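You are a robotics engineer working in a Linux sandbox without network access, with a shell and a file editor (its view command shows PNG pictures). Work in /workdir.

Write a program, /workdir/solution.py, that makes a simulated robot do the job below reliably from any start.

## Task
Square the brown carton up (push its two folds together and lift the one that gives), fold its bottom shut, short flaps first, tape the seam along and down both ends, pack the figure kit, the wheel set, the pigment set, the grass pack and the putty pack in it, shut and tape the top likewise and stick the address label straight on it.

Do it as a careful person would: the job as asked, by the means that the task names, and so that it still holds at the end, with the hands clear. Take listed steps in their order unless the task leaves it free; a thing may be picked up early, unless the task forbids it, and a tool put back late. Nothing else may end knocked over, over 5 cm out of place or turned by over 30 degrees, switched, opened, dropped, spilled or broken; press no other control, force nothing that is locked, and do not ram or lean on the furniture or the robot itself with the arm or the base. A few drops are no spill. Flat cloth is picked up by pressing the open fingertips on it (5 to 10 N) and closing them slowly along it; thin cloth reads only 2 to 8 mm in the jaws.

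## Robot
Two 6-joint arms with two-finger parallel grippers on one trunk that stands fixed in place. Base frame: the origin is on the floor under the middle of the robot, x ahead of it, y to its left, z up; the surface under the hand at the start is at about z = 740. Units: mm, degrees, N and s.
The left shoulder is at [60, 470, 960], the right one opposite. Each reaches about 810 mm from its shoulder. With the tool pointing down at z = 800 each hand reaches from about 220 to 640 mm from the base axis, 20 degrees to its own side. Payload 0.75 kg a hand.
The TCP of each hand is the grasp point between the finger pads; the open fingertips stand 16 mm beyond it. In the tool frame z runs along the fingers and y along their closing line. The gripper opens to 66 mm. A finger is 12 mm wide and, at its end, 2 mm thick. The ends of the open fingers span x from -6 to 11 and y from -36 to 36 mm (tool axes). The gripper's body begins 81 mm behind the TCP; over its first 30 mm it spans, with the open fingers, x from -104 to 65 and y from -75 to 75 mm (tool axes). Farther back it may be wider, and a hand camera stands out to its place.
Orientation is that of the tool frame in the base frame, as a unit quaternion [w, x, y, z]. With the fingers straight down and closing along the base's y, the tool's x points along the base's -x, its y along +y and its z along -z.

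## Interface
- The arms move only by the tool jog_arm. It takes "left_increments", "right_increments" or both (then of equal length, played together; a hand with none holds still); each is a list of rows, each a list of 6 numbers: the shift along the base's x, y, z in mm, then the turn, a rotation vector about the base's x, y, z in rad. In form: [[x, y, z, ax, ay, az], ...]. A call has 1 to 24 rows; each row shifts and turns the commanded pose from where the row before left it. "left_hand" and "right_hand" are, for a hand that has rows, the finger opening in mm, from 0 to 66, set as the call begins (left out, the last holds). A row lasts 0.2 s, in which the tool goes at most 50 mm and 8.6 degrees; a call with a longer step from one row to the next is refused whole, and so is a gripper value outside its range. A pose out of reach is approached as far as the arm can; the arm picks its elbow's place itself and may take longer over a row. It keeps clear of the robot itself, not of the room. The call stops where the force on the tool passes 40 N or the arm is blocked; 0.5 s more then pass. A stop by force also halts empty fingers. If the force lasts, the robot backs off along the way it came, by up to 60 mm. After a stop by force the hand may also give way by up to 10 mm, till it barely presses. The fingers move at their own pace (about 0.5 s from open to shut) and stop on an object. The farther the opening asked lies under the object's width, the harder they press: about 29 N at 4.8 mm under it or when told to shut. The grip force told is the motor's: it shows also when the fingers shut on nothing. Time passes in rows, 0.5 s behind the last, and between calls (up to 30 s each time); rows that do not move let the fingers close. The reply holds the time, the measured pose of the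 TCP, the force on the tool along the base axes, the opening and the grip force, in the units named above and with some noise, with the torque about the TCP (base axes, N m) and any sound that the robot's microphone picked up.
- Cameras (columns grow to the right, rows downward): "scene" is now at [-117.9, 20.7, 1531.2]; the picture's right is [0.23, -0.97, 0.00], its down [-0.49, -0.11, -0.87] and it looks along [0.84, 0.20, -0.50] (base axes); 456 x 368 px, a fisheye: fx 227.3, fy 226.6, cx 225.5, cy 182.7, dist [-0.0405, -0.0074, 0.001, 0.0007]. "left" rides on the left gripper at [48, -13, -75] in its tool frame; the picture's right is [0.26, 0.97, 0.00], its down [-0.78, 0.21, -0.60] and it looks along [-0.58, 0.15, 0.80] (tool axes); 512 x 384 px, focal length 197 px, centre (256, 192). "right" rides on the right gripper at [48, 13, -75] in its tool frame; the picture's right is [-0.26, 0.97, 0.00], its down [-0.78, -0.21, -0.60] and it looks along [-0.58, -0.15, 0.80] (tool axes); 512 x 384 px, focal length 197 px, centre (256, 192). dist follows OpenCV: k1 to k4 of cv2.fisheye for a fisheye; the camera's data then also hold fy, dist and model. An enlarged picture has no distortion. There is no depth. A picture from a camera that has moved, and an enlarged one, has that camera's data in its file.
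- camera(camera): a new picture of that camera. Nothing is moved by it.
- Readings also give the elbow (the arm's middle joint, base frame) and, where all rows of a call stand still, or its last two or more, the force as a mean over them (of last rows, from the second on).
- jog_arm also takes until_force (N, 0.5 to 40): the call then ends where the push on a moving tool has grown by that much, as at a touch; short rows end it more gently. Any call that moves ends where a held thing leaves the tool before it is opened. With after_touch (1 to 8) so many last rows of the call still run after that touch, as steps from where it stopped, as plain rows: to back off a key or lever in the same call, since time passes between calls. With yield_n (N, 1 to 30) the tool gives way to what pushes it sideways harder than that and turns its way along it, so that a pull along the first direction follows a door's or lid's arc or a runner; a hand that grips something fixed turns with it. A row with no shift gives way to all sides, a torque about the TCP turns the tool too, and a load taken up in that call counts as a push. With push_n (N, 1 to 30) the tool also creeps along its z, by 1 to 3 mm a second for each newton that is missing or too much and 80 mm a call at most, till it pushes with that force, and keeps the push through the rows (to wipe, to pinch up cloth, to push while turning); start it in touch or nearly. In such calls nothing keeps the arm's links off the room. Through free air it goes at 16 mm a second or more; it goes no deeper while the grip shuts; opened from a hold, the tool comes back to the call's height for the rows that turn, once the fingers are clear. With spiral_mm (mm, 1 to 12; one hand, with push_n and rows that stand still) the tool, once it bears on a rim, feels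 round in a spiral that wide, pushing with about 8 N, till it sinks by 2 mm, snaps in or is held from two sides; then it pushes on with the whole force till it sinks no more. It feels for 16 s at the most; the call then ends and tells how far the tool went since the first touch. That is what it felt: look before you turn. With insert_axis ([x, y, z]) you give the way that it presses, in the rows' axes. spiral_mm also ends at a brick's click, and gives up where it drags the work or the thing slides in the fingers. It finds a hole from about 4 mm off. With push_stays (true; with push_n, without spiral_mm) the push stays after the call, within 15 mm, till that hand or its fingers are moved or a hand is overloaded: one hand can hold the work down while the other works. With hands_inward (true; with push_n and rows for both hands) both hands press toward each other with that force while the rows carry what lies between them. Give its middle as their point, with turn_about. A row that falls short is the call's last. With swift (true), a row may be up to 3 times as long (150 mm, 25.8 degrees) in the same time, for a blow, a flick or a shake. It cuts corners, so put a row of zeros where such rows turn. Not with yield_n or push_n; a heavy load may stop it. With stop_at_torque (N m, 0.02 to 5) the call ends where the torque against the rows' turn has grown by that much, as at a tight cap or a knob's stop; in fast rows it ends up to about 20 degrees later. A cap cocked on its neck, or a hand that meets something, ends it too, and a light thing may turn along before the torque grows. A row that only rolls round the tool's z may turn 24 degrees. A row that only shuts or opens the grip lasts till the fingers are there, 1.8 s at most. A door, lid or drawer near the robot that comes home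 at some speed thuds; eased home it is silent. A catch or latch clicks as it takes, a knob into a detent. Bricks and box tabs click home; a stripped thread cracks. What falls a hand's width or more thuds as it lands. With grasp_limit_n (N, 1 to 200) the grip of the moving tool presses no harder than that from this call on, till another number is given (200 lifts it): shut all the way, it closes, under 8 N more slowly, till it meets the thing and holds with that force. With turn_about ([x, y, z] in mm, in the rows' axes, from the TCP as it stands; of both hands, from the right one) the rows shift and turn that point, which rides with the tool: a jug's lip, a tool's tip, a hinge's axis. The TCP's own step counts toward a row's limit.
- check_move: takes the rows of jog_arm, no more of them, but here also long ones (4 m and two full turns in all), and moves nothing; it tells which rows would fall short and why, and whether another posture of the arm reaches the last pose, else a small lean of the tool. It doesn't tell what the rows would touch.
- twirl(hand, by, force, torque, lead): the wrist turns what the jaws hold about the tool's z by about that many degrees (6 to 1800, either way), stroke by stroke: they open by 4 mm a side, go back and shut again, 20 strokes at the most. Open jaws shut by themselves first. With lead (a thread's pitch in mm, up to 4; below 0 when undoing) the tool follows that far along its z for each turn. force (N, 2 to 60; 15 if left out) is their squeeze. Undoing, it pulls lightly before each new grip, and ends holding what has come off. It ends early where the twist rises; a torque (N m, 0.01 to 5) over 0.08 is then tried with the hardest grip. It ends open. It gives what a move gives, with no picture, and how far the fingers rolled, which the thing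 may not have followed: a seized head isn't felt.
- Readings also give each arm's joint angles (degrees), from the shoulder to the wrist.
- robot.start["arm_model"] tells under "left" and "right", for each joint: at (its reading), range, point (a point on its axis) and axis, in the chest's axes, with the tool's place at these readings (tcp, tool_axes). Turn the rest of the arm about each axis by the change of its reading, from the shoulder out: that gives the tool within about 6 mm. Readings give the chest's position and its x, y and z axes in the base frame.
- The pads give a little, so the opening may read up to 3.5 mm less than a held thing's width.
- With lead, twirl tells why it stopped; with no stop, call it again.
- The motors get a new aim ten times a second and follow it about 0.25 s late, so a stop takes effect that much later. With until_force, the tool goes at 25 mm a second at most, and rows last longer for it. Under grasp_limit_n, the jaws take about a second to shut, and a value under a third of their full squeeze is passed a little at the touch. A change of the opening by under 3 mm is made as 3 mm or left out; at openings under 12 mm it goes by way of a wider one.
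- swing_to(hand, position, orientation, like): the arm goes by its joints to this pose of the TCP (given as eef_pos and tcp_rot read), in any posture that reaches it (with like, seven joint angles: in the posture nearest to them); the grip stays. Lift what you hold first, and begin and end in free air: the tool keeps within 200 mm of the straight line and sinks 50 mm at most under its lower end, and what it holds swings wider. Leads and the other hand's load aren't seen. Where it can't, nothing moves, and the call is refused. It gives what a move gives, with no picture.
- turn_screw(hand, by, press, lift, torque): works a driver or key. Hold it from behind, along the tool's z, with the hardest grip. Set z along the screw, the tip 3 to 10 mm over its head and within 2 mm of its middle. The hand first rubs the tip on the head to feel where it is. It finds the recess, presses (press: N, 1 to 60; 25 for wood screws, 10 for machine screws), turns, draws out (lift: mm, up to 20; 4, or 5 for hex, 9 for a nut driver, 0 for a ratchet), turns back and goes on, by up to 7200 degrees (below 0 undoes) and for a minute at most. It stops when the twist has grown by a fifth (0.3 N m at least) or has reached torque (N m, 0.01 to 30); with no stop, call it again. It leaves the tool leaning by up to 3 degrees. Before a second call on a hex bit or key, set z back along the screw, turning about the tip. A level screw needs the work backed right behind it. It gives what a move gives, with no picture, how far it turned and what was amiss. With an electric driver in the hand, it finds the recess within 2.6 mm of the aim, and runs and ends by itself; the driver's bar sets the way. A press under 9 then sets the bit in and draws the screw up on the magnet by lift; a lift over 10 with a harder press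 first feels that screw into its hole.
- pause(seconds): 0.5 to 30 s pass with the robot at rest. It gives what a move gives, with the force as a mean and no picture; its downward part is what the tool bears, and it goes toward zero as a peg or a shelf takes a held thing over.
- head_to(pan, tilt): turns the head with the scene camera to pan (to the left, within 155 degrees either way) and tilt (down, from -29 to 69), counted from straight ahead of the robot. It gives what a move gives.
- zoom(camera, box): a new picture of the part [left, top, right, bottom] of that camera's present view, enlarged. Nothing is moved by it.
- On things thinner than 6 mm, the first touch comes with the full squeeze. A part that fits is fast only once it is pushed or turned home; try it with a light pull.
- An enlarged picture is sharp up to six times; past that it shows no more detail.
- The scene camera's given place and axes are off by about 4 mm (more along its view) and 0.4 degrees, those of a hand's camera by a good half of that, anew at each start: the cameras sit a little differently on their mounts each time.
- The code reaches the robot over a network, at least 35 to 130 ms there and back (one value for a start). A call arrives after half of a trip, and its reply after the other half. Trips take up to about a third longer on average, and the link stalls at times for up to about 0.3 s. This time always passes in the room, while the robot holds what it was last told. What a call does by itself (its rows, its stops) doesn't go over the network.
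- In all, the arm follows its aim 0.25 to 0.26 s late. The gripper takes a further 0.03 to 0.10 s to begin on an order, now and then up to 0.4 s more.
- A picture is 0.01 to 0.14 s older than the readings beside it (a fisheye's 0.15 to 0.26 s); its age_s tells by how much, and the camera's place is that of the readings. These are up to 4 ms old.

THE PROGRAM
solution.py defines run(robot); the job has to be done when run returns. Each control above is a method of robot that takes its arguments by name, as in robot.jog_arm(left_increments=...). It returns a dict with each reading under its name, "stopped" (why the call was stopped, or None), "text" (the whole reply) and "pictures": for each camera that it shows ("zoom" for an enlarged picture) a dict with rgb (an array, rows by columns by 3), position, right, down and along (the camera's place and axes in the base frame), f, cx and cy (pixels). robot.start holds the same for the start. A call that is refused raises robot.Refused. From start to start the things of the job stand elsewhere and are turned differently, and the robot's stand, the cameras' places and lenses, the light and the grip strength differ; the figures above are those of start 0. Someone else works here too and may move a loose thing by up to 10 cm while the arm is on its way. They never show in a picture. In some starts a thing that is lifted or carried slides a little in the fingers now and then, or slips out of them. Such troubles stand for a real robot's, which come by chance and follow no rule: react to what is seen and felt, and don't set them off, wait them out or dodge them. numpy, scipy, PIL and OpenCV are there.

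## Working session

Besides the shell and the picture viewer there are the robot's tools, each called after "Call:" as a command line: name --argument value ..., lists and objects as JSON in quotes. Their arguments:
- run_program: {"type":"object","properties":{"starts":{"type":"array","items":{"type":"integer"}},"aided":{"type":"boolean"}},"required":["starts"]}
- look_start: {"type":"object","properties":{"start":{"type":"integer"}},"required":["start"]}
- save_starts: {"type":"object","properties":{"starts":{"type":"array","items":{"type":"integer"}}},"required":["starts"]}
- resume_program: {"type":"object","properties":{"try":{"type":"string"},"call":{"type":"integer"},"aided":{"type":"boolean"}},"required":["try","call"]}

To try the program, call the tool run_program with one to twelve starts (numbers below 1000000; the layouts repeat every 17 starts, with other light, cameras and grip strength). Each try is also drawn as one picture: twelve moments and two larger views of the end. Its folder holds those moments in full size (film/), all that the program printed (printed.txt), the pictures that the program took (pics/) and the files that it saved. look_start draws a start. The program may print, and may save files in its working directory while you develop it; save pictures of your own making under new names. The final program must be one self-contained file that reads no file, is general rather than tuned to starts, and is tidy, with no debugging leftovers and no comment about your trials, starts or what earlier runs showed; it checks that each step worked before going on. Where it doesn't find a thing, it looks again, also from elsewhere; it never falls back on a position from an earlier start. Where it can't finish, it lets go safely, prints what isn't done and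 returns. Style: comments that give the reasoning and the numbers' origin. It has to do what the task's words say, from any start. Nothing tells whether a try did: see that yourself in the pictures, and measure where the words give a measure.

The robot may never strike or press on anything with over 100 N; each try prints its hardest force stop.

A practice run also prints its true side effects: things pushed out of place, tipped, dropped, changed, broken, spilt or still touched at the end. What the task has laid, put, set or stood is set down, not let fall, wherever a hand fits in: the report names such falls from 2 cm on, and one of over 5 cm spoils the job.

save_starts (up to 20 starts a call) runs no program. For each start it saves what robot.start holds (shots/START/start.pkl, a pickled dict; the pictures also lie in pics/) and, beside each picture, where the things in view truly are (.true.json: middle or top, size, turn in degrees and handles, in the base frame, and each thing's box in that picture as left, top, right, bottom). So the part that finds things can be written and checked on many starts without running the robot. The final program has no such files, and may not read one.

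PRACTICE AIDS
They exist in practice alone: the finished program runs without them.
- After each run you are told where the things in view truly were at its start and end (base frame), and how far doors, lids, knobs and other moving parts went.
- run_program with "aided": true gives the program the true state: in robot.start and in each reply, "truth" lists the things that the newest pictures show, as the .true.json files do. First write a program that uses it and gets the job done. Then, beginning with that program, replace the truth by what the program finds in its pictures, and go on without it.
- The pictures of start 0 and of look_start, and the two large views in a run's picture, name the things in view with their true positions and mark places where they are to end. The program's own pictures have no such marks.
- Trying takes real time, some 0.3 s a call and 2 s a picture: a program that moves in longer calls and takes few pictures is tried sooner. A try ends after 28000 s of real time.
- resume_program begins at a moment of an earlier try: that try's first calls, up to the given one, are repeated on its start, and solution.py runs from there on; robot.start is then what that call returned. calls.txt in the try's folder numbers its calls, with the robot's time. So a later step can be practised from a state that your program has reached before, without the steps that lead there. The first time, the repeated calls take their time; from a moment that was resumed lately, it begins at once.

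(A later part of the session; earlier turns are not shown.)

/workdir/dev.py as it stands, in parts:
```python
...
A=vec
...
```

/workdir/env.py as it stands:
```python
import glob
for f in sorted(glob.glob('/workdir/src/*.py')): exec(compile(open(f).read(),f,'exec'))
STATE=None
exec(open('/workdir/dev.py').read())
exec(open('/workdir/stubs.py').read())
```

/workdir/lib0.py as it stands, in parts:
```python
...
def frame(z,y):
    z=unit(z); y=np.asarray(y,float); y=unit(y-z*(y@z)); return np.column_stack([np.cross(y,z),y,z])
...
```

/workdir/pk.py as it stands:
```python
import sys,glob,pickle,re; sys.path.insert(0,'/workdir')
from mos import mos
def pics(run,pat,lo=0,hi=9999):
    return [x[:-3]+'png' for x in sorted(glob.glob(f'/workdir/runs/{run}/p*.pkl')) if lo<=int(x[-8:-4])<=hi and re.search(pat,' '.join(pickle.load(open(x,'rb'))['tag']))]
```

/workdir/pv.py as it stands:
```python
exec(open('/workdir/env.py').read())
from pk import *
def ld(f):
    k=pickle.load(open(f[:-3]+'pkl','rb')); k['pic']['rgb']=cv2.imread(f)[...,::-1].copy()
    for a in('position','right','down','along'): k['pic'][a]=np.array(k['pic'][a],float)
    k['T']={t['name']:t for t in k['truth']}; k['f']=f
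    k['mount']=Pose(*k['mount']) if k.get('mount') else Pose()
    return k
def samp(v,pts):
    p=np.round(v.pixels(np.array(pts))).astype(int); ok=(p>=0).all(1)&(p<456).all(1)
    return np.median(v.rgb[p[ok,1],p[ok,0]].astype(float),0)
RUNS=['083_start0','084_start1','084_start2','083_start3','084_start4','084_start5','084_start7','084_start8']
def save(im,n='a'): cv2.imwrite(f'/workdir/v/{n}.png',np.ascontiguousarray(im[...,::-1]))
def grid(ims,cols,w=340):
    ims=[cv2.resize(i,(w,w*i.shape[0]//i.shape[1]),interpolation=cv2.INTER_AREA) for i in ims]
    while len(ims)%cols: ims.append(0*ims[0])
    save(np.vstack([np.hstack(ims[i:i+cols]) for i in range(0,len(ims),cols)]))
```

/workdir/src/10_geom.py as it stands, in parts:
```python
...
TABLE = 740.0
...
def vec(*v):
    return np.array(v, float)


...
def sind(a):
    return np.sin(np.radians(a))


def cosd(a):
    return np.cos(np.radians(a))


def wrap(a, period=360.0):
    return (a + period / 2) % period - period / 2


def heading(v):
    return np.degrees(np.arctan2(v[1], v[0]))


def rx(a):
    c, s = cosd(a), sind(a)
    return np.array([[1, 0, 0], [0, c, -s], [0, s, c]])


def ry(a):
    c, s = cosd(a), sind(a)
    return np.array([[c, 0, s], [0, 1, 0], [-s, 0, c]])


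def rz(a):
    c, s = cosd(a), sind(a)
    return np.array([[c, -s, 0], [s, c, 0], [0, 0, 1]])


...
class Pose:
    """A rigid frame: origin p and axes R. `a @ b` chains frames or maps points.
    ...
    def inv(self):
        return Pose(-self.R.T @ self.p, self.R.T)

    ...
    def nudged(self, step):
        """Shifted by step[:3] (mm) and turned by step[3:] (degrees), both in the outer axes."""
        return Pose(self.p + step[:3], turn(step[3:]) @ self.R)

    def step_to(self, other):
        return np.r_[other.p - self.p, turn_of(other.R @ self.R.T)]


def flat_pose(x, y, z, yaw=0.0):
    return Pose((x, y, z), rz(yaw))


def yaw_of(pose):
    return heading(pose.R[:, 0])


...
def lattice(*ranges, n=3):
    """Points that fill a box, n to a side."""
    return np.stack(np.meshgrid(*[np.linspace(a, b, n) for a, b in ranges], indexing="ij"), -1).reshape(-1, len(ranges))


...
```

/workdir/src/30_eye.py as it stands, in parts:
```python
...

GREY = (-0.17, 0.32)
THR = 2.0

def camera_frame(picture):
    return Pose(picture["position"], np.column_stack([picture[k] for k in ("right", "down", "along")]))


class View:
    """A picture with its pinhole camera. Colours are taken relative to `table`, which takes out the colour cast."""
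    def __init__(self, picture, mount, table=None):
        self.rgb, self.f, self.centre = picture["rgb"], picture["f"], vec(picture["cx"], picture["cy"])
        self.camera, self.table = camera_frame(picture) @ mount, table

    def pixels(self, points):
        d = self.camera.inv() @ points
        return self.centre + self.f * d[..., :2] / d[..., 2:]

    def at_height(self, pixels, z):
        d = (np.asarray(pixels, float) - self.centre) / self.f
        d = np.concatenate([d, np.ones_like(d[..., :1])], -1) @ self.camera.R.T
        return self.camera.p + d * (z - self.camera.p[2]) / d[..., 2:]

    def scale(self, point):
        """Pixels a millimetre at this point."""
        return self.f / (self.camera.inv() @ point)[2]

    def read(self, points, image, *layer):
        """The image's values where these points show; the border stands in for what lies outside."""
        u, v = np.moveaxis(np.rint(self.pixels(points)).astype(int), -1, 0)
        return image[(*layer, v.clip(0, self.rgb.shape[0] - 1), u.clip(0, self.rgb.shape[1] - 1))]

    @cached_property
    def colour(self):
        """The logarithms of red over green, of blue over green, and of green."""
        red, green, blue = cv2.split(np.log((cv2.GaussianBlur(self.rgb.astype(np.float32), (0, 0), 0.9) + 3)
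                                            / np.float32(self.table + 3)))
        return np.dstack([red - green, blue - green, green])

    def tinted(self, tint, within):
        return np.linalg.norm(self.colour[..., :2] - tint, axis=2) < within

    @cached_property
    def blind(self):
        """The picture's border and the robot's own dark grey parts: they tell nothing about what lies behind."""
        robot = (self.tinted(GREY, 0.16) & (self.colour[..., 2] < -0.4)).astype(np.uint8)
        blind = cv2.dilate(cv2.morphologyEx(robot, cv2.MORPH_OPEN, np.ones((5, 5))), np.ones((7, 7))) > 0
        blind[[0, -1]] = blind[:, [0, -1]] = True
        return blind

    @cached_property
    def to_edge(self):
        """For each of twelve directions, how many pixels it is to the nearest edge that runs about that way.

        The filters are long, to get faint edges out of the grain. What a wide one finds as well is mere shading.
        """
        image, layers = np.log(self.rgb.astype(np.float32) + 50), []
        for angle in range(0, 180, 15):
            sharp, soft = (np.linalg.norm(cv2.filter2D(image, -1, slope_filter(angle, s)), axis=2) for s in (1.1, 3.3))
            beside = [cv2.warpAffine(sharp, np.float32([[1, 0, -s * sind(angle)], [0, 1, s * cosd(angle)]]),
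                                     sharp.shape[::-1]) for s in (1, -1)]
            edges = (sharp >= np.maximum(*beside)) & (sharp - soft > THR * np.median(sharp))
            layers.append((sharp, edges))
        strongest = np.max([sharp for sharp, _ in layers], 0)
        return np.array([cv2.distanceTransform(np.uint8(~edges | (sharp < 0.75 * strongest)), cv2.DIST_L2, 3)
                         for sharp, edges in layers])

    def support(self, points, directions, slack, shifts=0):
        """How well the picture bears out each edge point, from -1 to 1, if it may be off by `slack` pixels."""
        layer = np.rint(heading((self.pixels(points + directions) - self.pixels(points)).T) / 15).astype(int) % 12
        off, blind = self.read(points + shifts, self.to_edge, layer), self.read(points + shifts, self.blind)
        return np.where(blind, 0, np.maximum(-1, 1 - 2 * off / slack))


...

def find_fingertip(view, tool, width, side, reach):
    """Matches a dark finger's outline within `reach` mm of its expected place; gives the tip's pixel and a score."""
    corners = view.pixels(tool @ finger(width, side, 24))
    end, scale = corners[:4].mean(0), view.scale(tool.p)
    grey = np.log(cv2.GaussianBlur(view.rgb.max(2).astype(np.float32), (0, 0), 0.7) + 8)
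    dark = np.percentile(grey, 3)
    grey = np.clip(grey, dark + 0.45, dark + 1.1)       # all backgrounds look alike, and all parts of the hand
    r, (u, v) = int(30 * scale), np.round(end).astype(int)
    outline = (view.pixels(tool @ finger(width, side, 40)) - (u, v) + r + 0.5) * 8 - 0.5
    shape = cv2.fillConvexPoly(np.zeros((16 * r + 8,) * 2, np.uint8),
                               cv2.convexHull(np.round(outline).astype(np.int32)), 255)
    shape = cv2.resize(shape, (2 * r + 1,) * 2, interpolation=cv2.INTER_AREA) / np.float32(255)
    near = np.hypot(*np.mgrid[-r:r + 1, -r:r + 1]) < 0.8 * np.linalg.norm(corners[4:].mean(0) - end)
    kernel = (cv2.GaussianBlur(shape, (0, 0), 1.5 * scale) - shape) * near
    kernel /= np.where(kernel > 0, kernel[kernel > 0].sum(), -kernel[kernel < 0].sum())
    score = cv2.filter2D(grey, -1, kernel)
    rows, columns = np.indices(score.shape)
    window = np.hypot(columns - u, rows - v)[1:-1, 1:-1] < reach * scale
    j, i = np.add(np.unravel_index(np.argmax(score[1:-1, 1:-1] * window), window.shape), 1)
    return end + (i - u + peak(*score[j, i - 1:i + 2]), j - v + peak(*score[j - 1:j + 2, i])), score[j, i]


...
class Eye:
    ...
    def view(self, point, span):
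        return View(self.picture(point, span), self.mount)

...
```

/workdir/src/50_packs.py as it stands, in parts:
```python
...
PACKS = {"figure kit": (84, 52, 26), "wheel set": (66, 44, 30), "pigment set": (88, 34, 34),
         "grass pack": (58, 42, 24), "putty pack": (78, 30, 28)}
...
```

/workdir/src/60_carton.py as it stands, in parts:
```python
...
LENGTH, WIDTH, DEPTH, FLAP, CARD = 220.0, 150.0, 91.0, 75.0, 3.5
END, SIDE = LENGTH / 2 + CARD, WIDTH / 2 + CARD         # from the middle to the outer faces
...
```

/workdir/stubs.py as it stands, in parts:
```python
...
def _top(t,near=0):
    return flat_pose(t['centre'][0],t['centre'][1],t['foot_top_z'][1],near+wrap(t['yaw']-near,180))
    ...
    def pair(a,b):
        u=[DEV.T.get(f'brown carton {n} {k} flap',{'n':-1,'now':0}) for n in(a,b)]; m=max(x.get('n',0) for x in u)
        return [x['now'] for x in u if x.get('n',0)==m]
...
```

View /workdir/v/a.png

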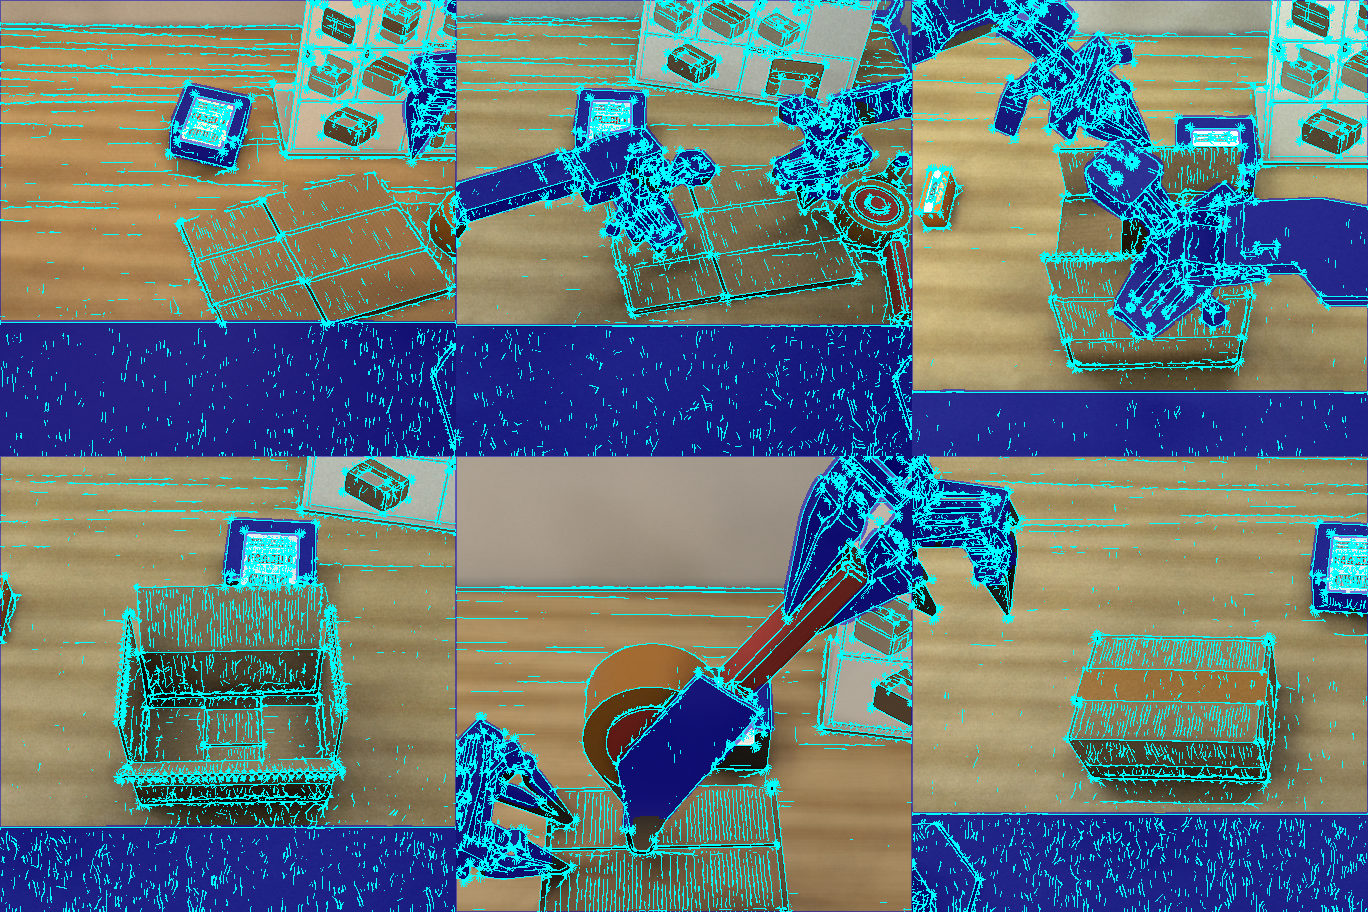

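```bash
cd /workdir && sed -i 's/^THR = 2.0/THR = 4.0/' src/30_eye.py && cat > src/35_shapes.py <<'E'
# ---------------------------------------------------------------- matching shapes to pictures

class Prism:
    """A convex outline, anticlockwise in the frame's x and y, that reaches from `low` to `high` along its z."""

    def __init__(self, frame, outline, low, high):
        outline = np.asarray(outline, float)
        flanks = (np.roll(outline, -1, 0) - outline)[:, ::-1] * (1, -1)
        flanks /= np.linalg.norm(flanks, axis=1, keepdims=True)
        self.rims = [frame @ np.c_[outline, [z] * len(outline)] for z in (low, high)]
        self.normals = np.vstack([np.c_[flanks, [0] * len(outline)], -Z, Z]) @ frame.R.T
        self.offsets = np.r_[(flanks * outline).sum(1), -low, high] + self.normals @ frame.p

    def edges(self, eye):
        """Both ends of each edge that faces the eye. Of a round flank only the two outermost lines count."""
        facing = self.normals @ eye > self.offsets
        flanks, before = facing[:-2], np.roll(facing[:-2], 1)
        upright = flanks | before if len(flanks) < 12 else flanks != before
        return np.concatenate([np.stack(self.rims, 1)[upright]] + [
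            np.stack([rim, np.roll(rim, -1, 0)], 1)[flanks | end] for rim, end in zip(self.rims, facing[-2:])])

    def hides(self, points, eye):
        rate = (eye - points) @ self.normals.T
        crossing = (self.offsets - 0.3 - points @ self.normals.T) / (rate + 1e-9)
        return np.where(rate < 0, crossing, 0).max(1) < np.where(rate > 0, crossing, 1).min(1)


def block(frame, x, y, z):
    return Prism(frame, [(x[0], y[0]), (x[1], y[0]), (x[1], y[1]), (x[0], y[1])], *z)


def drum(centre, radius, z):
    return Prism(Pose((*centre, 0)), [(radius * cosd(a), radius * sind(a)) for a in range(0, 360, 15)], *z)


def sketch(view, pose, parts, spacing, among=None):
    """Points on the parts' edges that the camera can see past `among`, and the edges' directions."""
    eye = pose.inv() @ view.camera.p
    ends = np.concatenate([part.edges(eye) for part in parts])
    lengths = np.linalg.norm(ends[:, 1] - ends[:, 0], axis=1)
    directions = (ends[:, 1] - ends[:, 0]) / lengths[:, None]
    way = np.arange(spacing / 2, lengths.sum(), spacing)
    n = np.searchsorted(lengths.cumsum(), way)
    points = ends[n, 1] - directions[n] * (lengths.cumsum()[n] - way)[:, None]
    seen = ~np.any([part.hides(points, eye) for part in among or parts], 0)
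    return points[seen], directions[n][seen]


def slide_to_fit(view, parts, pose, reach, turn_by):
    """Shifts and turns a thing over the table, in ever finer steps, to where its edges are borne out best.

    Gives a score, up to 1, and the pose.
    """
    size = max(np.ptp(np.concatenate([part.rims[0] for part in parts]), axis=0)) / 2
    for step in [s for s in (7, 2.4, 0.8) if s < reach]:
        slack, fine = 1.5 + step * view.scale(pose.p), np.degrees(step / size)
        shifts = lattice((-reach, reach), (-reach, reach), n=2 * int(np.ceil(reach / step)) + 1) @ np.eye(3)[:2]
        tries = []
        for angle in np.linspace(-turn_by, turn_by, 2 * int(np.ceil(turn_by / fine)) + 1):
            turned = Pose(pose.p, rz(angle) @ pose.R)
            if not tries or step > 3 and len(tries) % 4 == 0:
                points, directions = sketch(view, turned, parts, size * (0.03 + step / 100))
            scores = view.support(turned @ points, directions @ turned.R.T, slack, shifts[:, None]).mean(1)
            tries.append((scores.max(), turned + shifts[scores.argmax()]))
        score, pose = max(tries, key=first)
        reach, turn_by = step, fine
    return score, pose


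def first(pair):
    return pair[0]
E
cat > src/58_see_carton.py <<'E'
# ---------------------------------------------------------------- finding the carton

def carton_parts(upper, lower=0, angle=90, frame=Pose()):
    """Four upper flaps (two short, two long) bent in by the angles `upper`, the lower ones and the walls."""
    lean = WIDTH * vec(-sind(angle), -cosd(angle))
    a, b = vec(WIDTH / 2, -LENGTH / 2), vec(WIDTH / 2, LENGTH / 2)
    flaps, rest = [], []
    for (start, end), bent in zip(((b, b + lean), (a + lean, a), (a, b), (b + lean, a + lean)), upper):
        span = np.hypot(*(end - start))
        sunk = 4 * (span < LENGTH - 1)
        wall = frame @ flat_pose(*start, 0, heading(end - start))
        flap = lambda z, bend: block(wall @ Pose((0, -CARD / 2, z), rx(-bend)), (3, span - 3), (-CARD / 2, CARD / 2), (0, FLAP + 1))
        flaps.append(flap(-sunk, bent))
        rest += [flap(sunk - DEPTH, 180 - lower), block(wall, (0, span), (-CARD, 0), (sunk - DEPTH, -sunk))]
    return flaps + rest


def sleeve_parts(angle):
    return carton_parts([0] * 4, 0, angle, Pose((DEPTH / 2, 0, SIDE), ry(90)))
E
cat > t.py <<'E'
exec(open('/workdir/pv.py').read())
import time
def table_of(r):
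    k=ld(pics(r,'find_packs')[0]); return samp(View(k['pic'],k['mount']),lattice((250,520),(300,500),(740,740),n=12))
ims=[]
for r in RUNS:
  tb=table_of(r)
  for f in pics(r,'find_sleeve')[:2]+pics(r,'find_sleeve')[-1:]:
    k=ld(f); v=View(k['pic'],k['mount'],tb); t=k['T']['brown carton']; true=flat_pose(*t['centre'][:2],TABLE,wrap(t['yaw']+90,180))
    w=[k['T'][n] for n in('brown carton left wall','brown carton right wall','brown carton back wall') if n in k['T']][0]; a=180-w['now'] if 'back' in w['name'] else w['now']
    v.to_edge; t0=time.time(); s,p=slide_to_fit(v,sleeve_parts(a),flat_pose(360,-90,TABLE),150,36)
    print(r,f[-8:-4],a,round(s,2),true.step_to(p)[[0,1,5]],round(time.time()-t0,1))
E
python3 t.py
```

```text
083_start0 0149 2.0 0.33 [5.8 2.2 0.7] 1.5
083_start0 0153 2.0 0.1 [5.6 2.2 0.7] 1.5
083_start0 0192 89.1 0.19 [5.5 1.3 0.6] 2.4
084_start1 0136 2.0 0.09 [7.1 4.4 0.7] 1.6
084_start1 0140 2.0 -0.12 [-54.1 -11.6  -2.6] 1.6
084_start1 0212 90.7 0.03 [8.8 4.1 0.8] 2.1
084_start2 0138 2.0 0.3 [ 2.6 -1.6 -0.8] 1.9
084_start2 0142 2.0 0.15 [-2.7 -1.6 -0.8] 2.1
084_start2 0192 90.4 0.16 [ 3.  -0.4 -0.5] 2.7
083_start3 0135 2.0 0.08 [ 3.4  1.3 -0.1] 1.7
083_start3 0139 2.0 -0.14 [-3.6  3.6  1.1] 2.0
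083_start3 0190 90.0 -0.04 [-0.2  1.1  0.4] 2.4
084_start4 0158 2.0 0.06 [-0.5 -1.5  0.2] 1.9
084_start4 0162 2.0 -0.04 [-0.3 -1.5  0. ] 2.3
084_start4 0220 90.0 -0.07 [ 0.5 -0.6 -0.4] 2.4
084_start5 0137 2.0 0.19 [3.  2.3 0.8] 1.8
084_start5 0141 2.0 -0.05 [-2.4  3.1  0.9] 1.7
084_start5 0191 89.1 0.08 [-0.1  2.6  1.8] 2.2
084_start7 0152 2.0 -0.11 [ 1.5  0.4 -0.4] 1.5
084_start7 0156 2.0 -0.08 [-1.7  4.3  0.1] 1.9
084_start7 0206 88.5 -0.14 [-0.5  1.9  0.2] 2.2
084_start8 0165 2.0 0.3 [1.  2.2 0.5] 1.7
084_start8 0169 2.0 0.08 [-0.5  2.2  0.7] 1.7
084_start8 0268 88.3 0.09 [-6.9  3.2  1. ] 2.3
```

```bash
cd /workdir && cat >> pv.py <<'E'
_TB={}
def table_of(r):
    if r not in _TB:
        k=ld(pics(r,'find_packs')[0]); _TB[r]=samp(View(k['pic'],k['mount']),lattice((250,520),(300,500),(740,740),n=12))
    return _TB[r]
def vw(f):
    k=ld(f); return k,View(k['pic'],k['mount'],table_of(f.split('/')[-2]))
def over(v,pose,parts,box=None,S=3,edges=False,slack=2.5):
    im=v.rgb.copy()
    if edges: im[(v.to_edge==0).any(0)]=(255,255,255)
    im=cv2.resize(im,None,fx=S,fy=S,interpolation=cv2.INTER_CUBIC); p,d=sketch(v,pose,parts,5); s=v.support(pose@p,d@pose.R.T,slack); px=(v.pixels(pose@p)+.5)*S
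    for (a,b),c in zip(px,s): cv2.circle(im,(int(a),int(b)),2,(0,255,0) if c>0 else (255,0,0) if c<0 else (0,0,255),-1)
    c=(px.min(0)+px.max(0))/2; h=np.ptp(px,axis=0).max()/2+20
    return cv2.warpAffine(im,np.float32([[1,0,h-c[0]],[0,1,h-c[1]]]),(int(2*h),int(2*h)))
E
cat > t.py <<'E'
exec(open('/workdir/pv.py').read())
ims=[]
for r,i in (('083_start0',0),('084_start2',0),('084_start7',0),('084_start8',-1)):
    k,v=vw(pics(r,'find_sleeve')[i]); t=k['T']['brown carton']; true=flat_pose(*t['centre'][:2],TABLE,wrap(t['yaw']+90,180))
    ims.append(over(v,true,sleeve_parts(2 if i==0 else 88.3)))
grid(ims,2,660)
E
python3 t.py; grep -h ' cal ' runs/08[34]*/log.txt | cut -c1-200
```

```text
34 cal (31, np.float64(0.3388260611434356)) [-1.3 -0.1  0.1  2.4  0.2 -1.2] [ 0.9 -0.1  0.3 -1.5 -2.5 -1.9] [ 7.3  0.9 -3.5 -0.2 -0.5 -0.5]
34 cal (28, np.float64(0.40469659764606286)) [-1.5 -0.  -0.3  2.9  1.8  0.5] [ 0.9 -0.   0.2 -1.3 -0.8 -1. ] [ 1.5 -1.3  6.3  0.1  0.3 -0.3]
34 cal (32, np.float64(0.5627526328640574)) [-0.  -0.2 -0.3 -1.2 -0.3 -2.3] [ 0.8 -0.1 -0.1 -0.8 -3.  -4.7] [ 1.6 -7.   8.8  0.1 -0.3 -0.6]
34 cal (31, np.float64(0.3016137813620096)) [-0.  -0.  -0.2  0.8 -0.4 -0.7] [-0.7 -0.3  0.1  1.1  0.9 -0.2] [-1.7  0.3 -3.7 -0.4 -0.5 -0.1]
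34 cal (31, np.float64(0.2726192046558006)) [-1.2  0.   0.1  3.2  0.2 -3.7] [ 0.5  0.1  0.3 -1.4 -0.5  3.8] [ 2.7 -3.5  3.2 -0.4 -0.3 -0.2]
34 cal (31, np.float64(0.35580007209873094)) [-0.8 -0.2  0.4  0.5  1.9  0.5] [ 0.9  0.  -0.3 -1.1 -0.3  1.8] [ 1.1  2.4 -5.   0.1 -0.7 -0.7]
34 cal (31, np.float64(0.3881602436624983)) [-0.7  0.1  0.3  1.6 -0.3  1.7] [-0.7  0.1  0.5  1.8 -1.  -1.7] [-1.9 -5.   7.1  0.3  0.  -0.1]
34 cal (31, np.float64(0.4247910685209413)) [-0.8  0.1  0.3  1.1  1.3 -2.1] [-0.   0.1  0.3  0.8 -0.6 -0.8] [ 1.9  0.9  3.  -0.2  0.2 -0.5]
```

View /workdir/v/a.png

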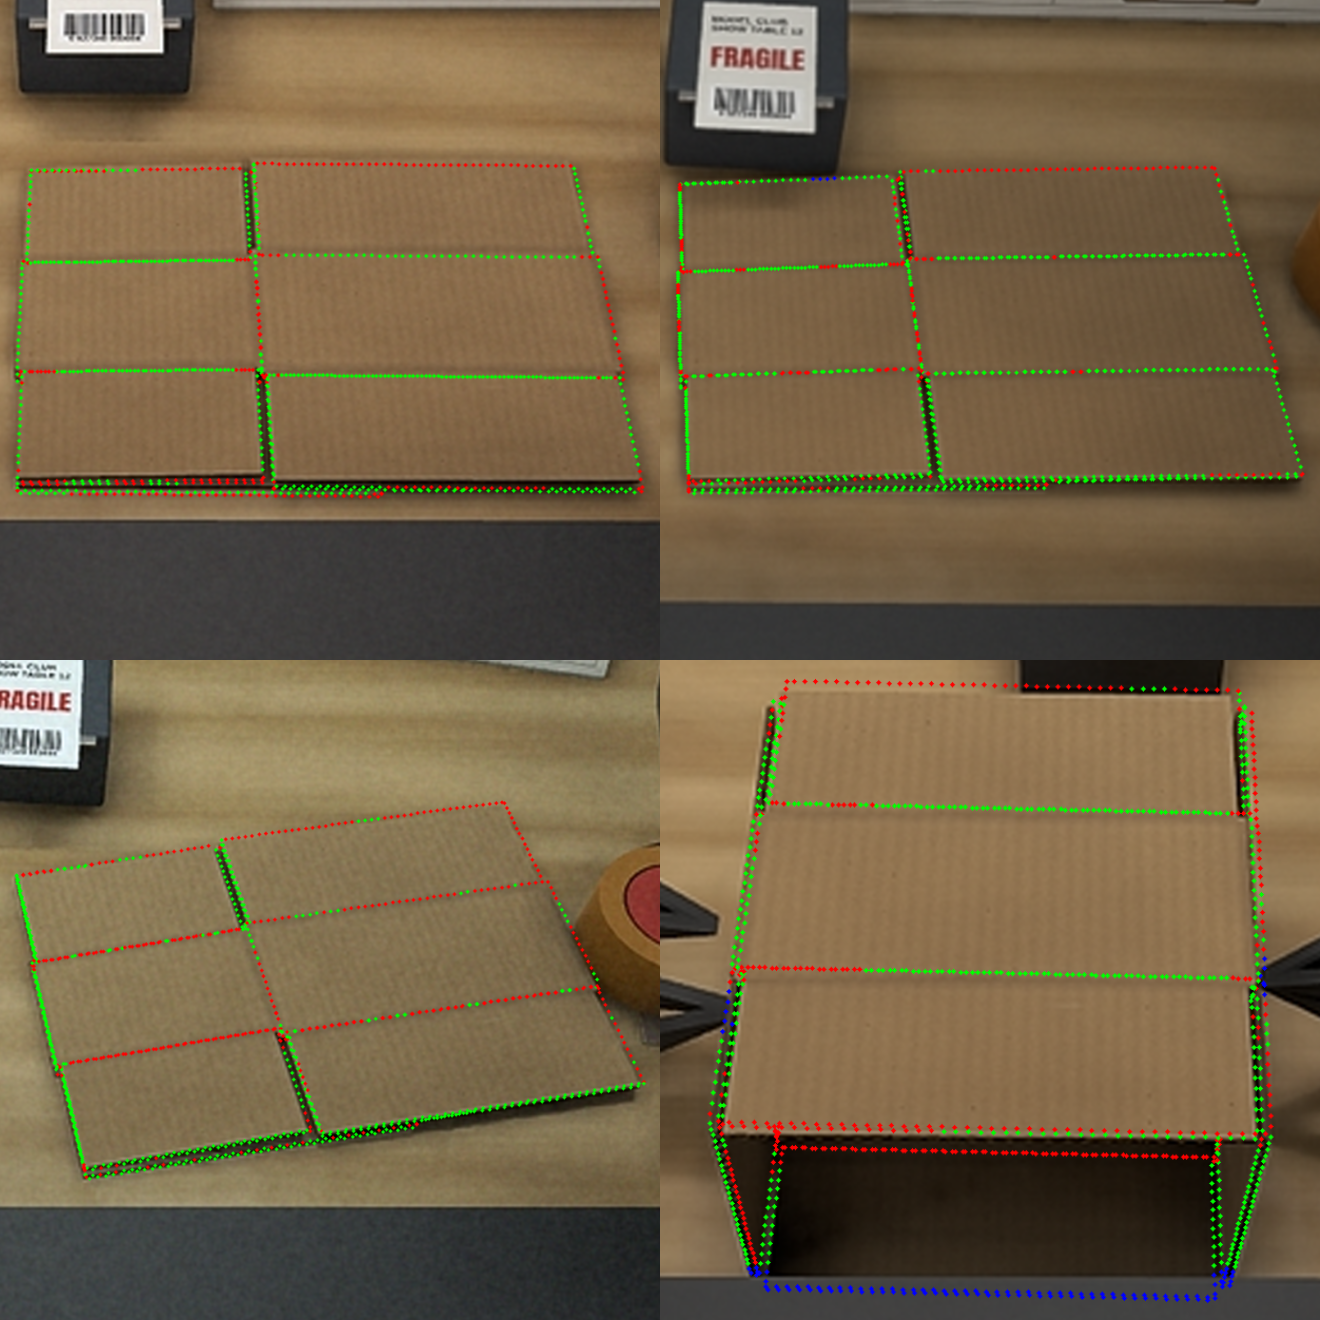

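```bash
cd /workdir && python3 - <<'E'
s=open('src/30_eye.py').read()
i=s.index('    @cached_property\n    def to_edge'); j=s.index('\ndef find_fingertip')
s=s[:i]+'''    @cached_property
    def edges(self):
        """For each of twelve directions, how clearly a step or a thin line runs that way, from 0 to 1."""
        image = np.log(self.rgb.astype(np.float32) + 50)
        energy = np.array([sum((cv2.filter2D(image, -1, kernel) ** 2).sum(2) for kernel in edge_filters(angle))
                           for angle in range(0, 180, 15)])
        grain = np.median(energy[:, ::3, ::3][:, ~self.blind[::3, ::3]])
        return energy / (energy + PAR['thr'] * grain + PAR['self'] * energy.mean(0))

    def support(self, points, directions, slack, shifts=0):
        """How well the picture bears out each edge point, if it may be off by about `slack` pixels.

        Only what stands out from its surroundings counts, so print and shading give nothing.
        """
        if slack not in self.ridges:
            blur = lambda width: np.array([cv2.GaussianBlur(layer, (0, 0), width) for layer in self.edges])
            self.ridges[slack] = (blur(slack) - blur(PAR['wide'] + 2 * slack)) * ~self.blind
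        layer = np.rint(heading((self.pixels(points + directions) - self.pixels(points)).T) / 15).astype(int) % 12
        return self.read(points + shifts, self.ridges[slack], layer)


def edge_filters(angle):
    """A filter for steps and one for lines that run at this angle; they are long, to get faint ones out of the grain."""
    v, u = np.mgrid[-10:11, -10:11]
    along, across = (u * cosd(angle) + v * sind(angle)) / PAR['len'], (v * cosd(angle) - u * sind(angle)) / PAR['sig']
    window = np.exp(-(across ** 2 + along ** 2) / 2)
    pair = np.sin(1.5 * across) * window, np.cos(1.5 * across) * window
    return [np.float32(kernel - window * kernel.sum() / window.sum()) for kernel in pair]

'''+s[j:]
s=s.replace("THR = 4.0","PAR = dict(thr=20, self=0.5, wide=3, len=3.5, sig=1.8)")
s=s.replace("camera_frame(picture) @ mount, table\n","camera_frame(picture) @ mount, table\n        self.ridges = {}\n")
open('src/30_eye.py','w').write(s)
s=open('src/35_shapes.py').read()
s=s.replace("for step in [s for s in (7, 2.4, 0.8) if s < reach]:\n        slack, fine = 1.5 + step * view.scale(pose.p), np.degrees(step / size)",
"for slack, step in [(slack, step) for slack, step in ((3, 5), (1.5, 2), (0.7, 0.7)) if step < reach]:\n        fine = np.degrees(step / size)")
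open('src/35_shapes.py','w').write(s)
s=open('pv.py').read().replace("slack=2.5","slack=.7").replace("if c>0 else (255,0,0) if c<0","if c>.1 else (255,0,0) if c!=0"); open('pv.py','w').write(s)
E
cat > t.py <<'E'
exec(open('/workdir/pv.py').read())
import time,sys
from multiprocessing import Pool
def one(a):
    f,par=a; PAR.update(par)
    k,v=vw(f); t=k['T']['brown carton']; true=flat_pose(*t['centre'][:2],TABLE,wrap(t['yaw']+90,180))
    w=[k['T'][n] for n in('brown carton left wall','brown carton right wall','brown carton back wall') if n in k['T']][0]; a=180-w['now'] if 'back' in w['name'] else w['now']
    t0=time.time(); s,p=slide_to_fit(v,sleeve_parts(a),flat_pose(360,-90,TABLE),150,36)
    s2,_=slide_to_fit(v,sleeve_parts(a),true+A(0,130,0),100,20)
    return f'{f[14:24]} {f[-8:-4]} {a:4.0f} {s:.2f} false {s2:.2f} {true.step_to(p)[[0,1,5]]} {time.time()-t0:.1f}'
L=[f for r in RUNS for f in pics(r,'find_sleeve')[:2]+pics(r,'find_sleeve')[-1:]]
with Pool(2) as p: print('\n'.join(p.map(one,[(f,{}) for f in L])))
E
OMP_NUM_THREADS=1 python3 t.py
```

```text
083_start0 0149    2 0.19 false 0.12 [5.7 3.7 0.5] 4.1
083_start0 0153    2 0.14 false 0.08 [ 5.7 -0.3  0.5] 4.1
083_start0 0192   89 0.18 false 0.04 [2.7 2.  0.8] 4.6
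084_start1 0136    2 0.14 false 0.10 [13.7  1.3  0.5] 4.2
084_start1 0140    2 0.05 false 0.04 [11.   1.7  0.2] 3.4
084_start1 0212   91 0.18 false 0.05 [6.3 4.7 0.8] 4.3
084_start2 0138    2 0.19 false 0.11 [ 1.7  1.  -0.3] 4.0
084_start2 0142    2 0.15 false 0.08 [-0.7 -0.3 -0.8] 5.1
084_start2 0192   90 0.18 false 0.05 [ 1.  -1.3 -0.7] 6.2
083_start3 0135    2 0.16 false 0.11 [4. 1. 0.] 4.0
083_start3 0139    2 0.08 false 0.04 [-1.7 -0.7  0.2] 3.7
083_start3 0190   90 0.16 false 0.05 [-2.7  1.3  1.2] 4.8
084_start4 0158    2 0.18 false 0.08 [ 0.7 -2.   0.3] 3.8
084_start4 0162    2 0.13 false 0.07 [ 1.3 -2.  -0.1] 4.0
084_start4 0220   90 0.17 false 0.05 [-3.  -0.3  0. ] 4.9
084_start5 0137    2 0.18 false 0.10 [2.3 2.3 1. ] 4.4
084_start5 0141    2 0.14 false 0.08 [-0.7  2.3  0.6] 4.5
084_start5 0191   89 0.18 false 0.05 [-4.   2.7  1.3] 5.7
084_start7 0152    2 0.19 false 0.08 [ 1.3  0.7 -0.3] 3.8
084_start7 0156    2 0.14 false 0.07 [0.7 2.  0.2] 3.5
084_start7 0206   88 0.17 false 0.05 [-1.3  1.   0.2] 4.3
084_start8 0165    2 0.20 false 0.09 [0.7 1.7 0.7] 4.4
084_start8 0169    2 0.14 false 0.08 [0.7 2.3 0.7] 3.9
084_start8 0268   88 0.18 false 0.05 [-5.  2.  1.] 4.7
```

```bash
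cd /workdir && cat > t.py <<'E'
exec(open('/workdir/pv.py').read())
k=ld(pics(RUNS[0],'t_find_pack ')[0]); print(k['truth'][:2])
TM={}
for r in RUNS:
    obs=[]
    for f in pics(r,'find_pack|find_label'):
        k=ld(f)
        for n,t in k['T'].items():
            key=[q for q in t if 'box' in q]
            if not key or t.get('tilt'): continue
            b=np.array(t[key[0]] if not isinstance(t[key[0]],dict) else list(t[key[0]].values())[0],float)
            if n in PACKS and b.min()>2 and b.max()<453:
                L,W,H=PACKS[n]; obs.append((dict(k['pic'],rgb=None),flat_pose(*t['centre'],t['yaw'])@lattice((-L/2,L/2),(-W/2,W/2),(-H/2,H/2),n=2),b))
            if n=='address label' and b.min()>2 and b.max()<453:
                obs.append((dict(k['pic'],rgb=None),flat_pose(*t['centre'],t['yaw']+90)@lattice((-57,57),(-38,38),(0,0),n=2),b))
    def res(e):
        o=[]
        for pic,c,b in obs:
            v=View(pic,Pose().nudged(e)); p=v.pixels(c); o.append((np.r_[p.min(0),p.max(0)]-b)/v.scale(c[0]))
        return np.concatenate(o)
    if not obs: break
    e0=Pose().step_to(k['mount']); s=least_squares(res,np.zeros(6),loss='soft_l1'); print(r,len(obs),s.x,np.abs(res(s.x)).mean().round(2),'cal',e0,np.abs(res(e0)).mean().round(2),res(s.x).reshape(-1,4).mean(0))
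E
python3 t.py
```

```text
[{'name': 'brown carton', 'centre': [365.0, -65.0, 742.0], 'size': [220.0, 91.0, 4.0], 'yaw': -90.0, 'tilt': 0, 'foot_top_z': [740.0, 743.0]}, {'name': 'figure kit', 'centre': [318.0, 117.0, 753.0], 'size': [84.0, 52.0, 26.0], 'yaw': 177.0, 'tilt': 0, 'foot_top_z': [740.0, 766.0]}]
```

```bash
cd /workdir && cat > t.py <<'E'
exec(open('/workdir/pv.py').read())
ims=[]
for n in PACKS:
    a=[]
    for r in RUNS:
        for f in pics(r,'t_find_pack ')[::2]:
            k=ld(f); v=View(k['pic'],k['mount']); c=v.at_height((228,228),765)
            if n in k['T'] and np.linalg.norm((k['T'][n]['centre']-c)[:2])<30 and r in RUNS[2:6]:
                F=_top(k['T'][n]); half=(55,55); s=3
                u,w=np.meshgrid(np.arange(-55,55,1/s),-np.arange(-55,55,1/s)); m=v.pixels(F@np.stack([u,w,0*u],-1)).astype(np.float32)
                a.append(cv2.remap(v.rgb,m[...,0],m[...,1],cv2.INTER_CUBIC))
    for im in a[:2]:
        for x in range(-50,51,10): 
            for y in range(-50,51,10): cv2.circle(im,((x+55)*3,(y+55)*3),1,(0,255,255),-1)
        ims.append(im)
grid(ims[0::2]+ims[1::2],5,280)
E
python3 t.py
```

```text
(no output)
```

View /workdir/v/a.png

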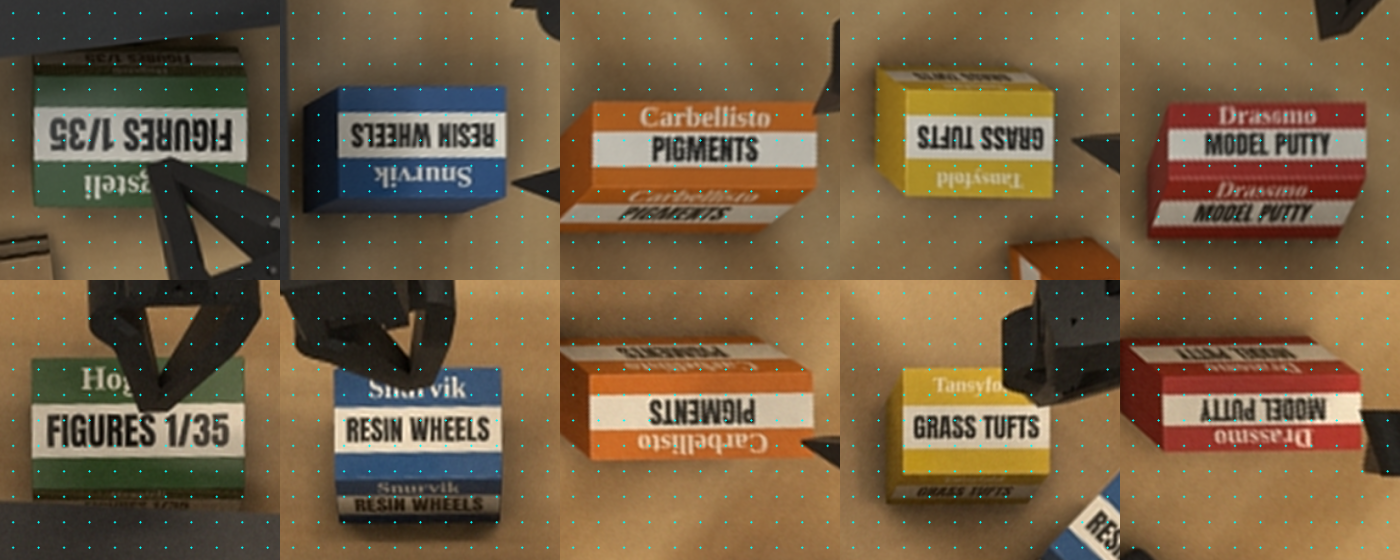

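```bash
cd /workdir && cat >> src/35_shapes.py <<'E'


def climb(score, start, steps, rounds=4):
    """Changes one number at a time while the score grows, by steps that are halved each round. Gives score and numbers."""
    best = score(start), np.asarray(start, float)
    for scale in 0.5 ** np.arange(rounds):
        for _ in range(12):
            before = best[0]
            for step in np.diag(steps) * scale:
                best = max([best] + [(score(tried), tried) for tried in (best[1] + step, best[1] - step)], key=first)
            if best[0] <= before:
                break
    return best


class Evidence:
    """A picture that is above zero where a thing seems to be, and below zero where it seems not to be."""

    def __init__(self, view, image):
        self.view, self.sums = view, np.cumsum(np.pad(image, 1), axis=1, dtype=float)

    def within(self, corners):
        """The sum inside the outline of these corners, by Green's theorem, and the outline's area."""
        hull = cv2.convexHull(np.float32(self.view.pixels(corners)))[:, 0]
        sides = np.roll(hull, -1, 0) - hull
        rim = hull + sides * np.linspace(0.02, 0.98, 25)[:, None, None]
        sums = ndimage.map_coordinates(self.sums, [rim[..., 1] + 1, rim[..., 0] + 0.5], order=1, mode="nearest")
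        return sums.mean(0) @ sides[:, 1], cv2.contourArea(hull)
E
python3 - <<'E'
s=open('/workdir/src/30_eye.py').read()
s=s.replace("GREY = (-0.17, 0.32)\n",'''# Tints as View.colour gives them, measured on the things themselves. The table and the carton are "brown".
TINTS = {"brown": (0.02, -0.02), "grey": (-0.17, 0.32), "green": (-0.40, -0.05), "blue": (-0.52, 0.62),
         "orange": (0.36, -0.45), "yellow": (0.0, -0.58), "red": (0.76, 0.18)}
''')
s=s.replace('''    def tinted(self, tint, within):
        return np.linalg.norm(self.colour[..., :2] - tint, axis=2) < within
''','''    @cached_property
    def nearest_tint(self):
        return np.argmin([((self.colour[..., :2] - np.float32(tint)) ** 2).sum(2) for tint in TINTS.values()], 0)

    def tinted(self, name):
        return self.nearest_tint == list(TINTS).index(name)

    @cached_property
    def white(self):
        return self.tinted("grey") & (self.colour[..., 2] > -0.15)
''')
s=s.replace('self.tinted(GREY, 0.16)','self.tinted("grey")')
open('/workdir/src/30_eye.py','w').write(s)
E
cat > src/48_see_packs.py <<'E'
# ---------------------------------------------------------------- finding the packs

PACKS = {"figure kit": (84, 52, 26), "wheel set": (66, 44, 30), "pigment set": (88, 34, 34),
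         "grass pack": (58, 42, 24), "putty pack": (78, 30, 28)}
PACK_TINTS = dict(zip(PACKS, ("green", "blue", "orange", "yellow", "red")))


class Pack:
    """A pack as it lies: its frame is in the middle of its top, x along the longer side of that."""

    def __init__(self, name, pose, size):
        self.name, self.pose, self.size = name, pose, size
        self.low, self.high = np.multiply(size, (-0.5, -0.5, -1)), np.multiply(size, (0.5, 0.5, 0))
        self.corners = pose @ lattice(*zip(self.low, self.high), n=2)


def pack_evidence(view, name):
    """A pack is its colour with white print. Other packs and the robot may be in front of it."""
    own = view.tinted(PACK_TINTS[name])
    beside = cv2.dilate(np.uint8(own), np.ones((15, 15))) > 0
    return Evidence(view, np.select([own, view.white & beside, view.tinted("brown"), view.blind], [1, 0.5, -0.7, 0], -0.2))


def fit_pack(view, name, middle, sizes, yaws):
    """The pack near this point that explains the picture best, and a score up to 1."""
    evidence, fits = pack_evidence(view, name), []
    for size, yaw in itertools.product(sizes, yaws):
        lying = lambda at: Pack(name, flat_pose(at[0], at[1], TABLE + size[2], at[2]), size)
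        start = view.at_height(view.pixels(middle), TABLE + size[2] / 2)
        total, at = climb(lambda at: evidence.within(lying(at).corners)[0], (*start[:2], yaw), (4, 4, 8))
        fits.append((total, lying(at)))
    total, pack = max(fits, key=first)
    return total / evidence.within(pack.corners)[1], pack


def spot_pack(view, name, carton):
    length, width, height = PACKS[name]
    places = lattice((190, 760), (-330, 800), n=150) @ np.eye(3)[:2] + (TABLE + 15) * Z
    size = int(30 * view.scale(view.at_height((228, 228), TABLE)))
    dense = lambda mask, k: cv2.blur(np.float32(mask), (k, k))
    likely = dense(view.tinted(PACK_TINTS[name]), size) * np.minimum(dense(view.white, size), 0.1)
    likely[[0, -1]] = likely[:, [0, -1]] = 0
    middle = places[view.read(places, likely).argmax()]
    sizes = [(length, width, height), (length, height, width), (width, height, length)]
    return fit_pack(view, name, middle, sizes, (0, 45, 90, 135))
E
cat > t.py <<'E'
exec(open('/workdir/pv.py').read())
import time,sys
from multiprocessing import Pool
def one(f):
    k,v=vw(f); o=[]
    c=v.at_height((228,228),765)
    for n in PACKS:
        if n in k['T'] and np.linalg.norm((k['T'][n]['centre']-c)[:2])<30:
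            t0=time.time(); s,p=spot_pack(v,n,None); true=_top(k['T'][n],yaw_of(p.pose))
            o.append((f[14:24],f[-8:-4],n,s,true.p,true.step_to(p.pose)[[0,1,2,5]],time.time()-t0))
    return o
L=[f for r in RUNS for f in pics(r,'t_find_pack ')]
with Pool(2) as p: R=sum(p.map(one,L),[])
for r in RUNS:
    e=np.array([x[5] for x in R if x[0]==r]); print(r,len(e),'median',np.median(e,0),'mad',np.median(abs(e-np.median(e,0)),0),'score',np.percentile([x[3] for x in R if x[0]==r],[0,50,100]).round(2).tolist())
    for x in R:
        if x[0]==r and (abs(x[5]-np.median(e,0))>(2.5,2.5,2.5,3)).any(): print('    ',x[1],x[2],round(x[3],2),x[4],x[5])
print(np.mean([x[-1] for x in R]))
E
OMP_NUM_THREADS=1 python3 t.py
```

```text
083_start0 9 median [1.  1.5 0.  0. ] mad [0.7 0.6 0.  0. ] score [0.39, 0.51, 0.69]
084_start1 6 median [ 7.2  2.3 13.   0.5] mad [ 1.9  1.6 13.   0.5] score [0.07, 0.4, 0.64]
     0060 figure kit 0.42 [328. 159. 766.] [-3.1  0.1 26.   5. ]
     0063 figure kit 0.15 [328. 159. 766.] [ 0.7  1.1 26.   0. ]
     0079 grass pack 0.37 [490.  75. 764.] [8.2 4.3 0.  1. ]
     0082 grass pack 0.07 [490.  75. 764.] [  6.1 -12.9  34.  -82. ]
     0119 wheel set 0.64 [406.  25. 770.] [8.9 3.4 0.  0. ]
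     0122 wheel set 0.53 [406.  25. 770.] [9.3 3.4 0.  1. ]
084_start2 10 median [ 0.4 -1.6  0.   0. ] mad [0.4 0.9 0.  0. ] score [0.21, 0.41, 0.58]
     0045 wheel set 0.54 [261. 178. 770.] [ 2.2 -0.9  0.  -4. ]
     0121 figure kit 0.43 [249.  28. 766.] [-0.8  0.2 26.   0. ]
     0124 figure kit 0.35 [249.  28. 766.] [-0.8  0.7 26.   0. ]
083_start3 12 median [-1.5  2.   2.   0.5] mad [0.7 0.9 2.  0.5] score [0.12, 0.35, 0.46]
     0044 grass pack 0.19 [325. 122. 764.] [-0.7  3.1 18.   8. ]
     0079 wheel set 0.42 [332.  34. 770.] [ 1.1  0.8 14.  -1. ]
     0082 wheel set 0.12 [332.  34. 770.] [-4.3  1.2 14.   2. ]
     0118 figure kit 0.42 [243. -14. 766.] [-2.5  0.6 26.   1. ]
     0121 figure kit 0.22 [243. -14. 766.] [-32.2  18.6  26.  -73. ]
     0385 figure kit 0.4 [551. 371. 766.] [-1.9 10.   0.  13. ]
084_start4 12 median [-2.  -1.8  0.   0. ] mad [0.5 0.6 0.  0. ] score [0.29, 0.48, 0.65]
     0044 grass pack 0.45 [538. 175. 764.] [-2.5  0.2  0.   3. ]
     0080 figure kit 0.42 [270.  82. 766.] [-3.5 -1.8 26.   0. ]
     0083 figure kit 0.29 [270.  82. 766.] [-3.5 -0.6 26.   0. ]
084_start5 6 median [-4.1  0.9  0.   1.5] mad [0.8 0.2 0.  1. ] score [0.14, 0.48, 0.58]
     0101 figure kit 0.42 [243.  82. 766.] [-5.1  0.9 26.   1. ]
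     0104 figure kit 0.14 [243.  82. 766.] [-20.3  -1.8  26.   40. ]
084_start7 8 median [-1.8 -0.3  0.   0.5] mad [0.4 0.2 0.  0.5] score [0.21, 0.35, 0.66]
     0079 figure kit 0.41 [262. 137. 766.] [-2.4 -1.  26.   2. ]
     0082 figure kit 0.21 [262. 137. 766.] [-1.9 -1.5 26.   3. ]
084_start8 17 median [-5.6  1.6  0.   1. ] mad [1.  0.4 0.  1. ] score [0.09, 0.42, 0.67]
     0080 wheel set 0.09 [353. 102. 770.] [-2.6  0.7 14.  -3. ]
     0109 figure kit 0.34 [263.  89. 766.] [-5.7 -0.1 26.   0. ]
     0112 figure kit 0.23 [263.  89. 766.] [-5.2  2.9 26.   0. ]
     0491 figure kit 0.42 [552. 489. 766.] [-7.4  1.6  0.   5. ]
     0494 figure kit 0.37 [552. 489. 766.] [-30.9  -5.8  26.    3. ]
0.13192757666110994
```

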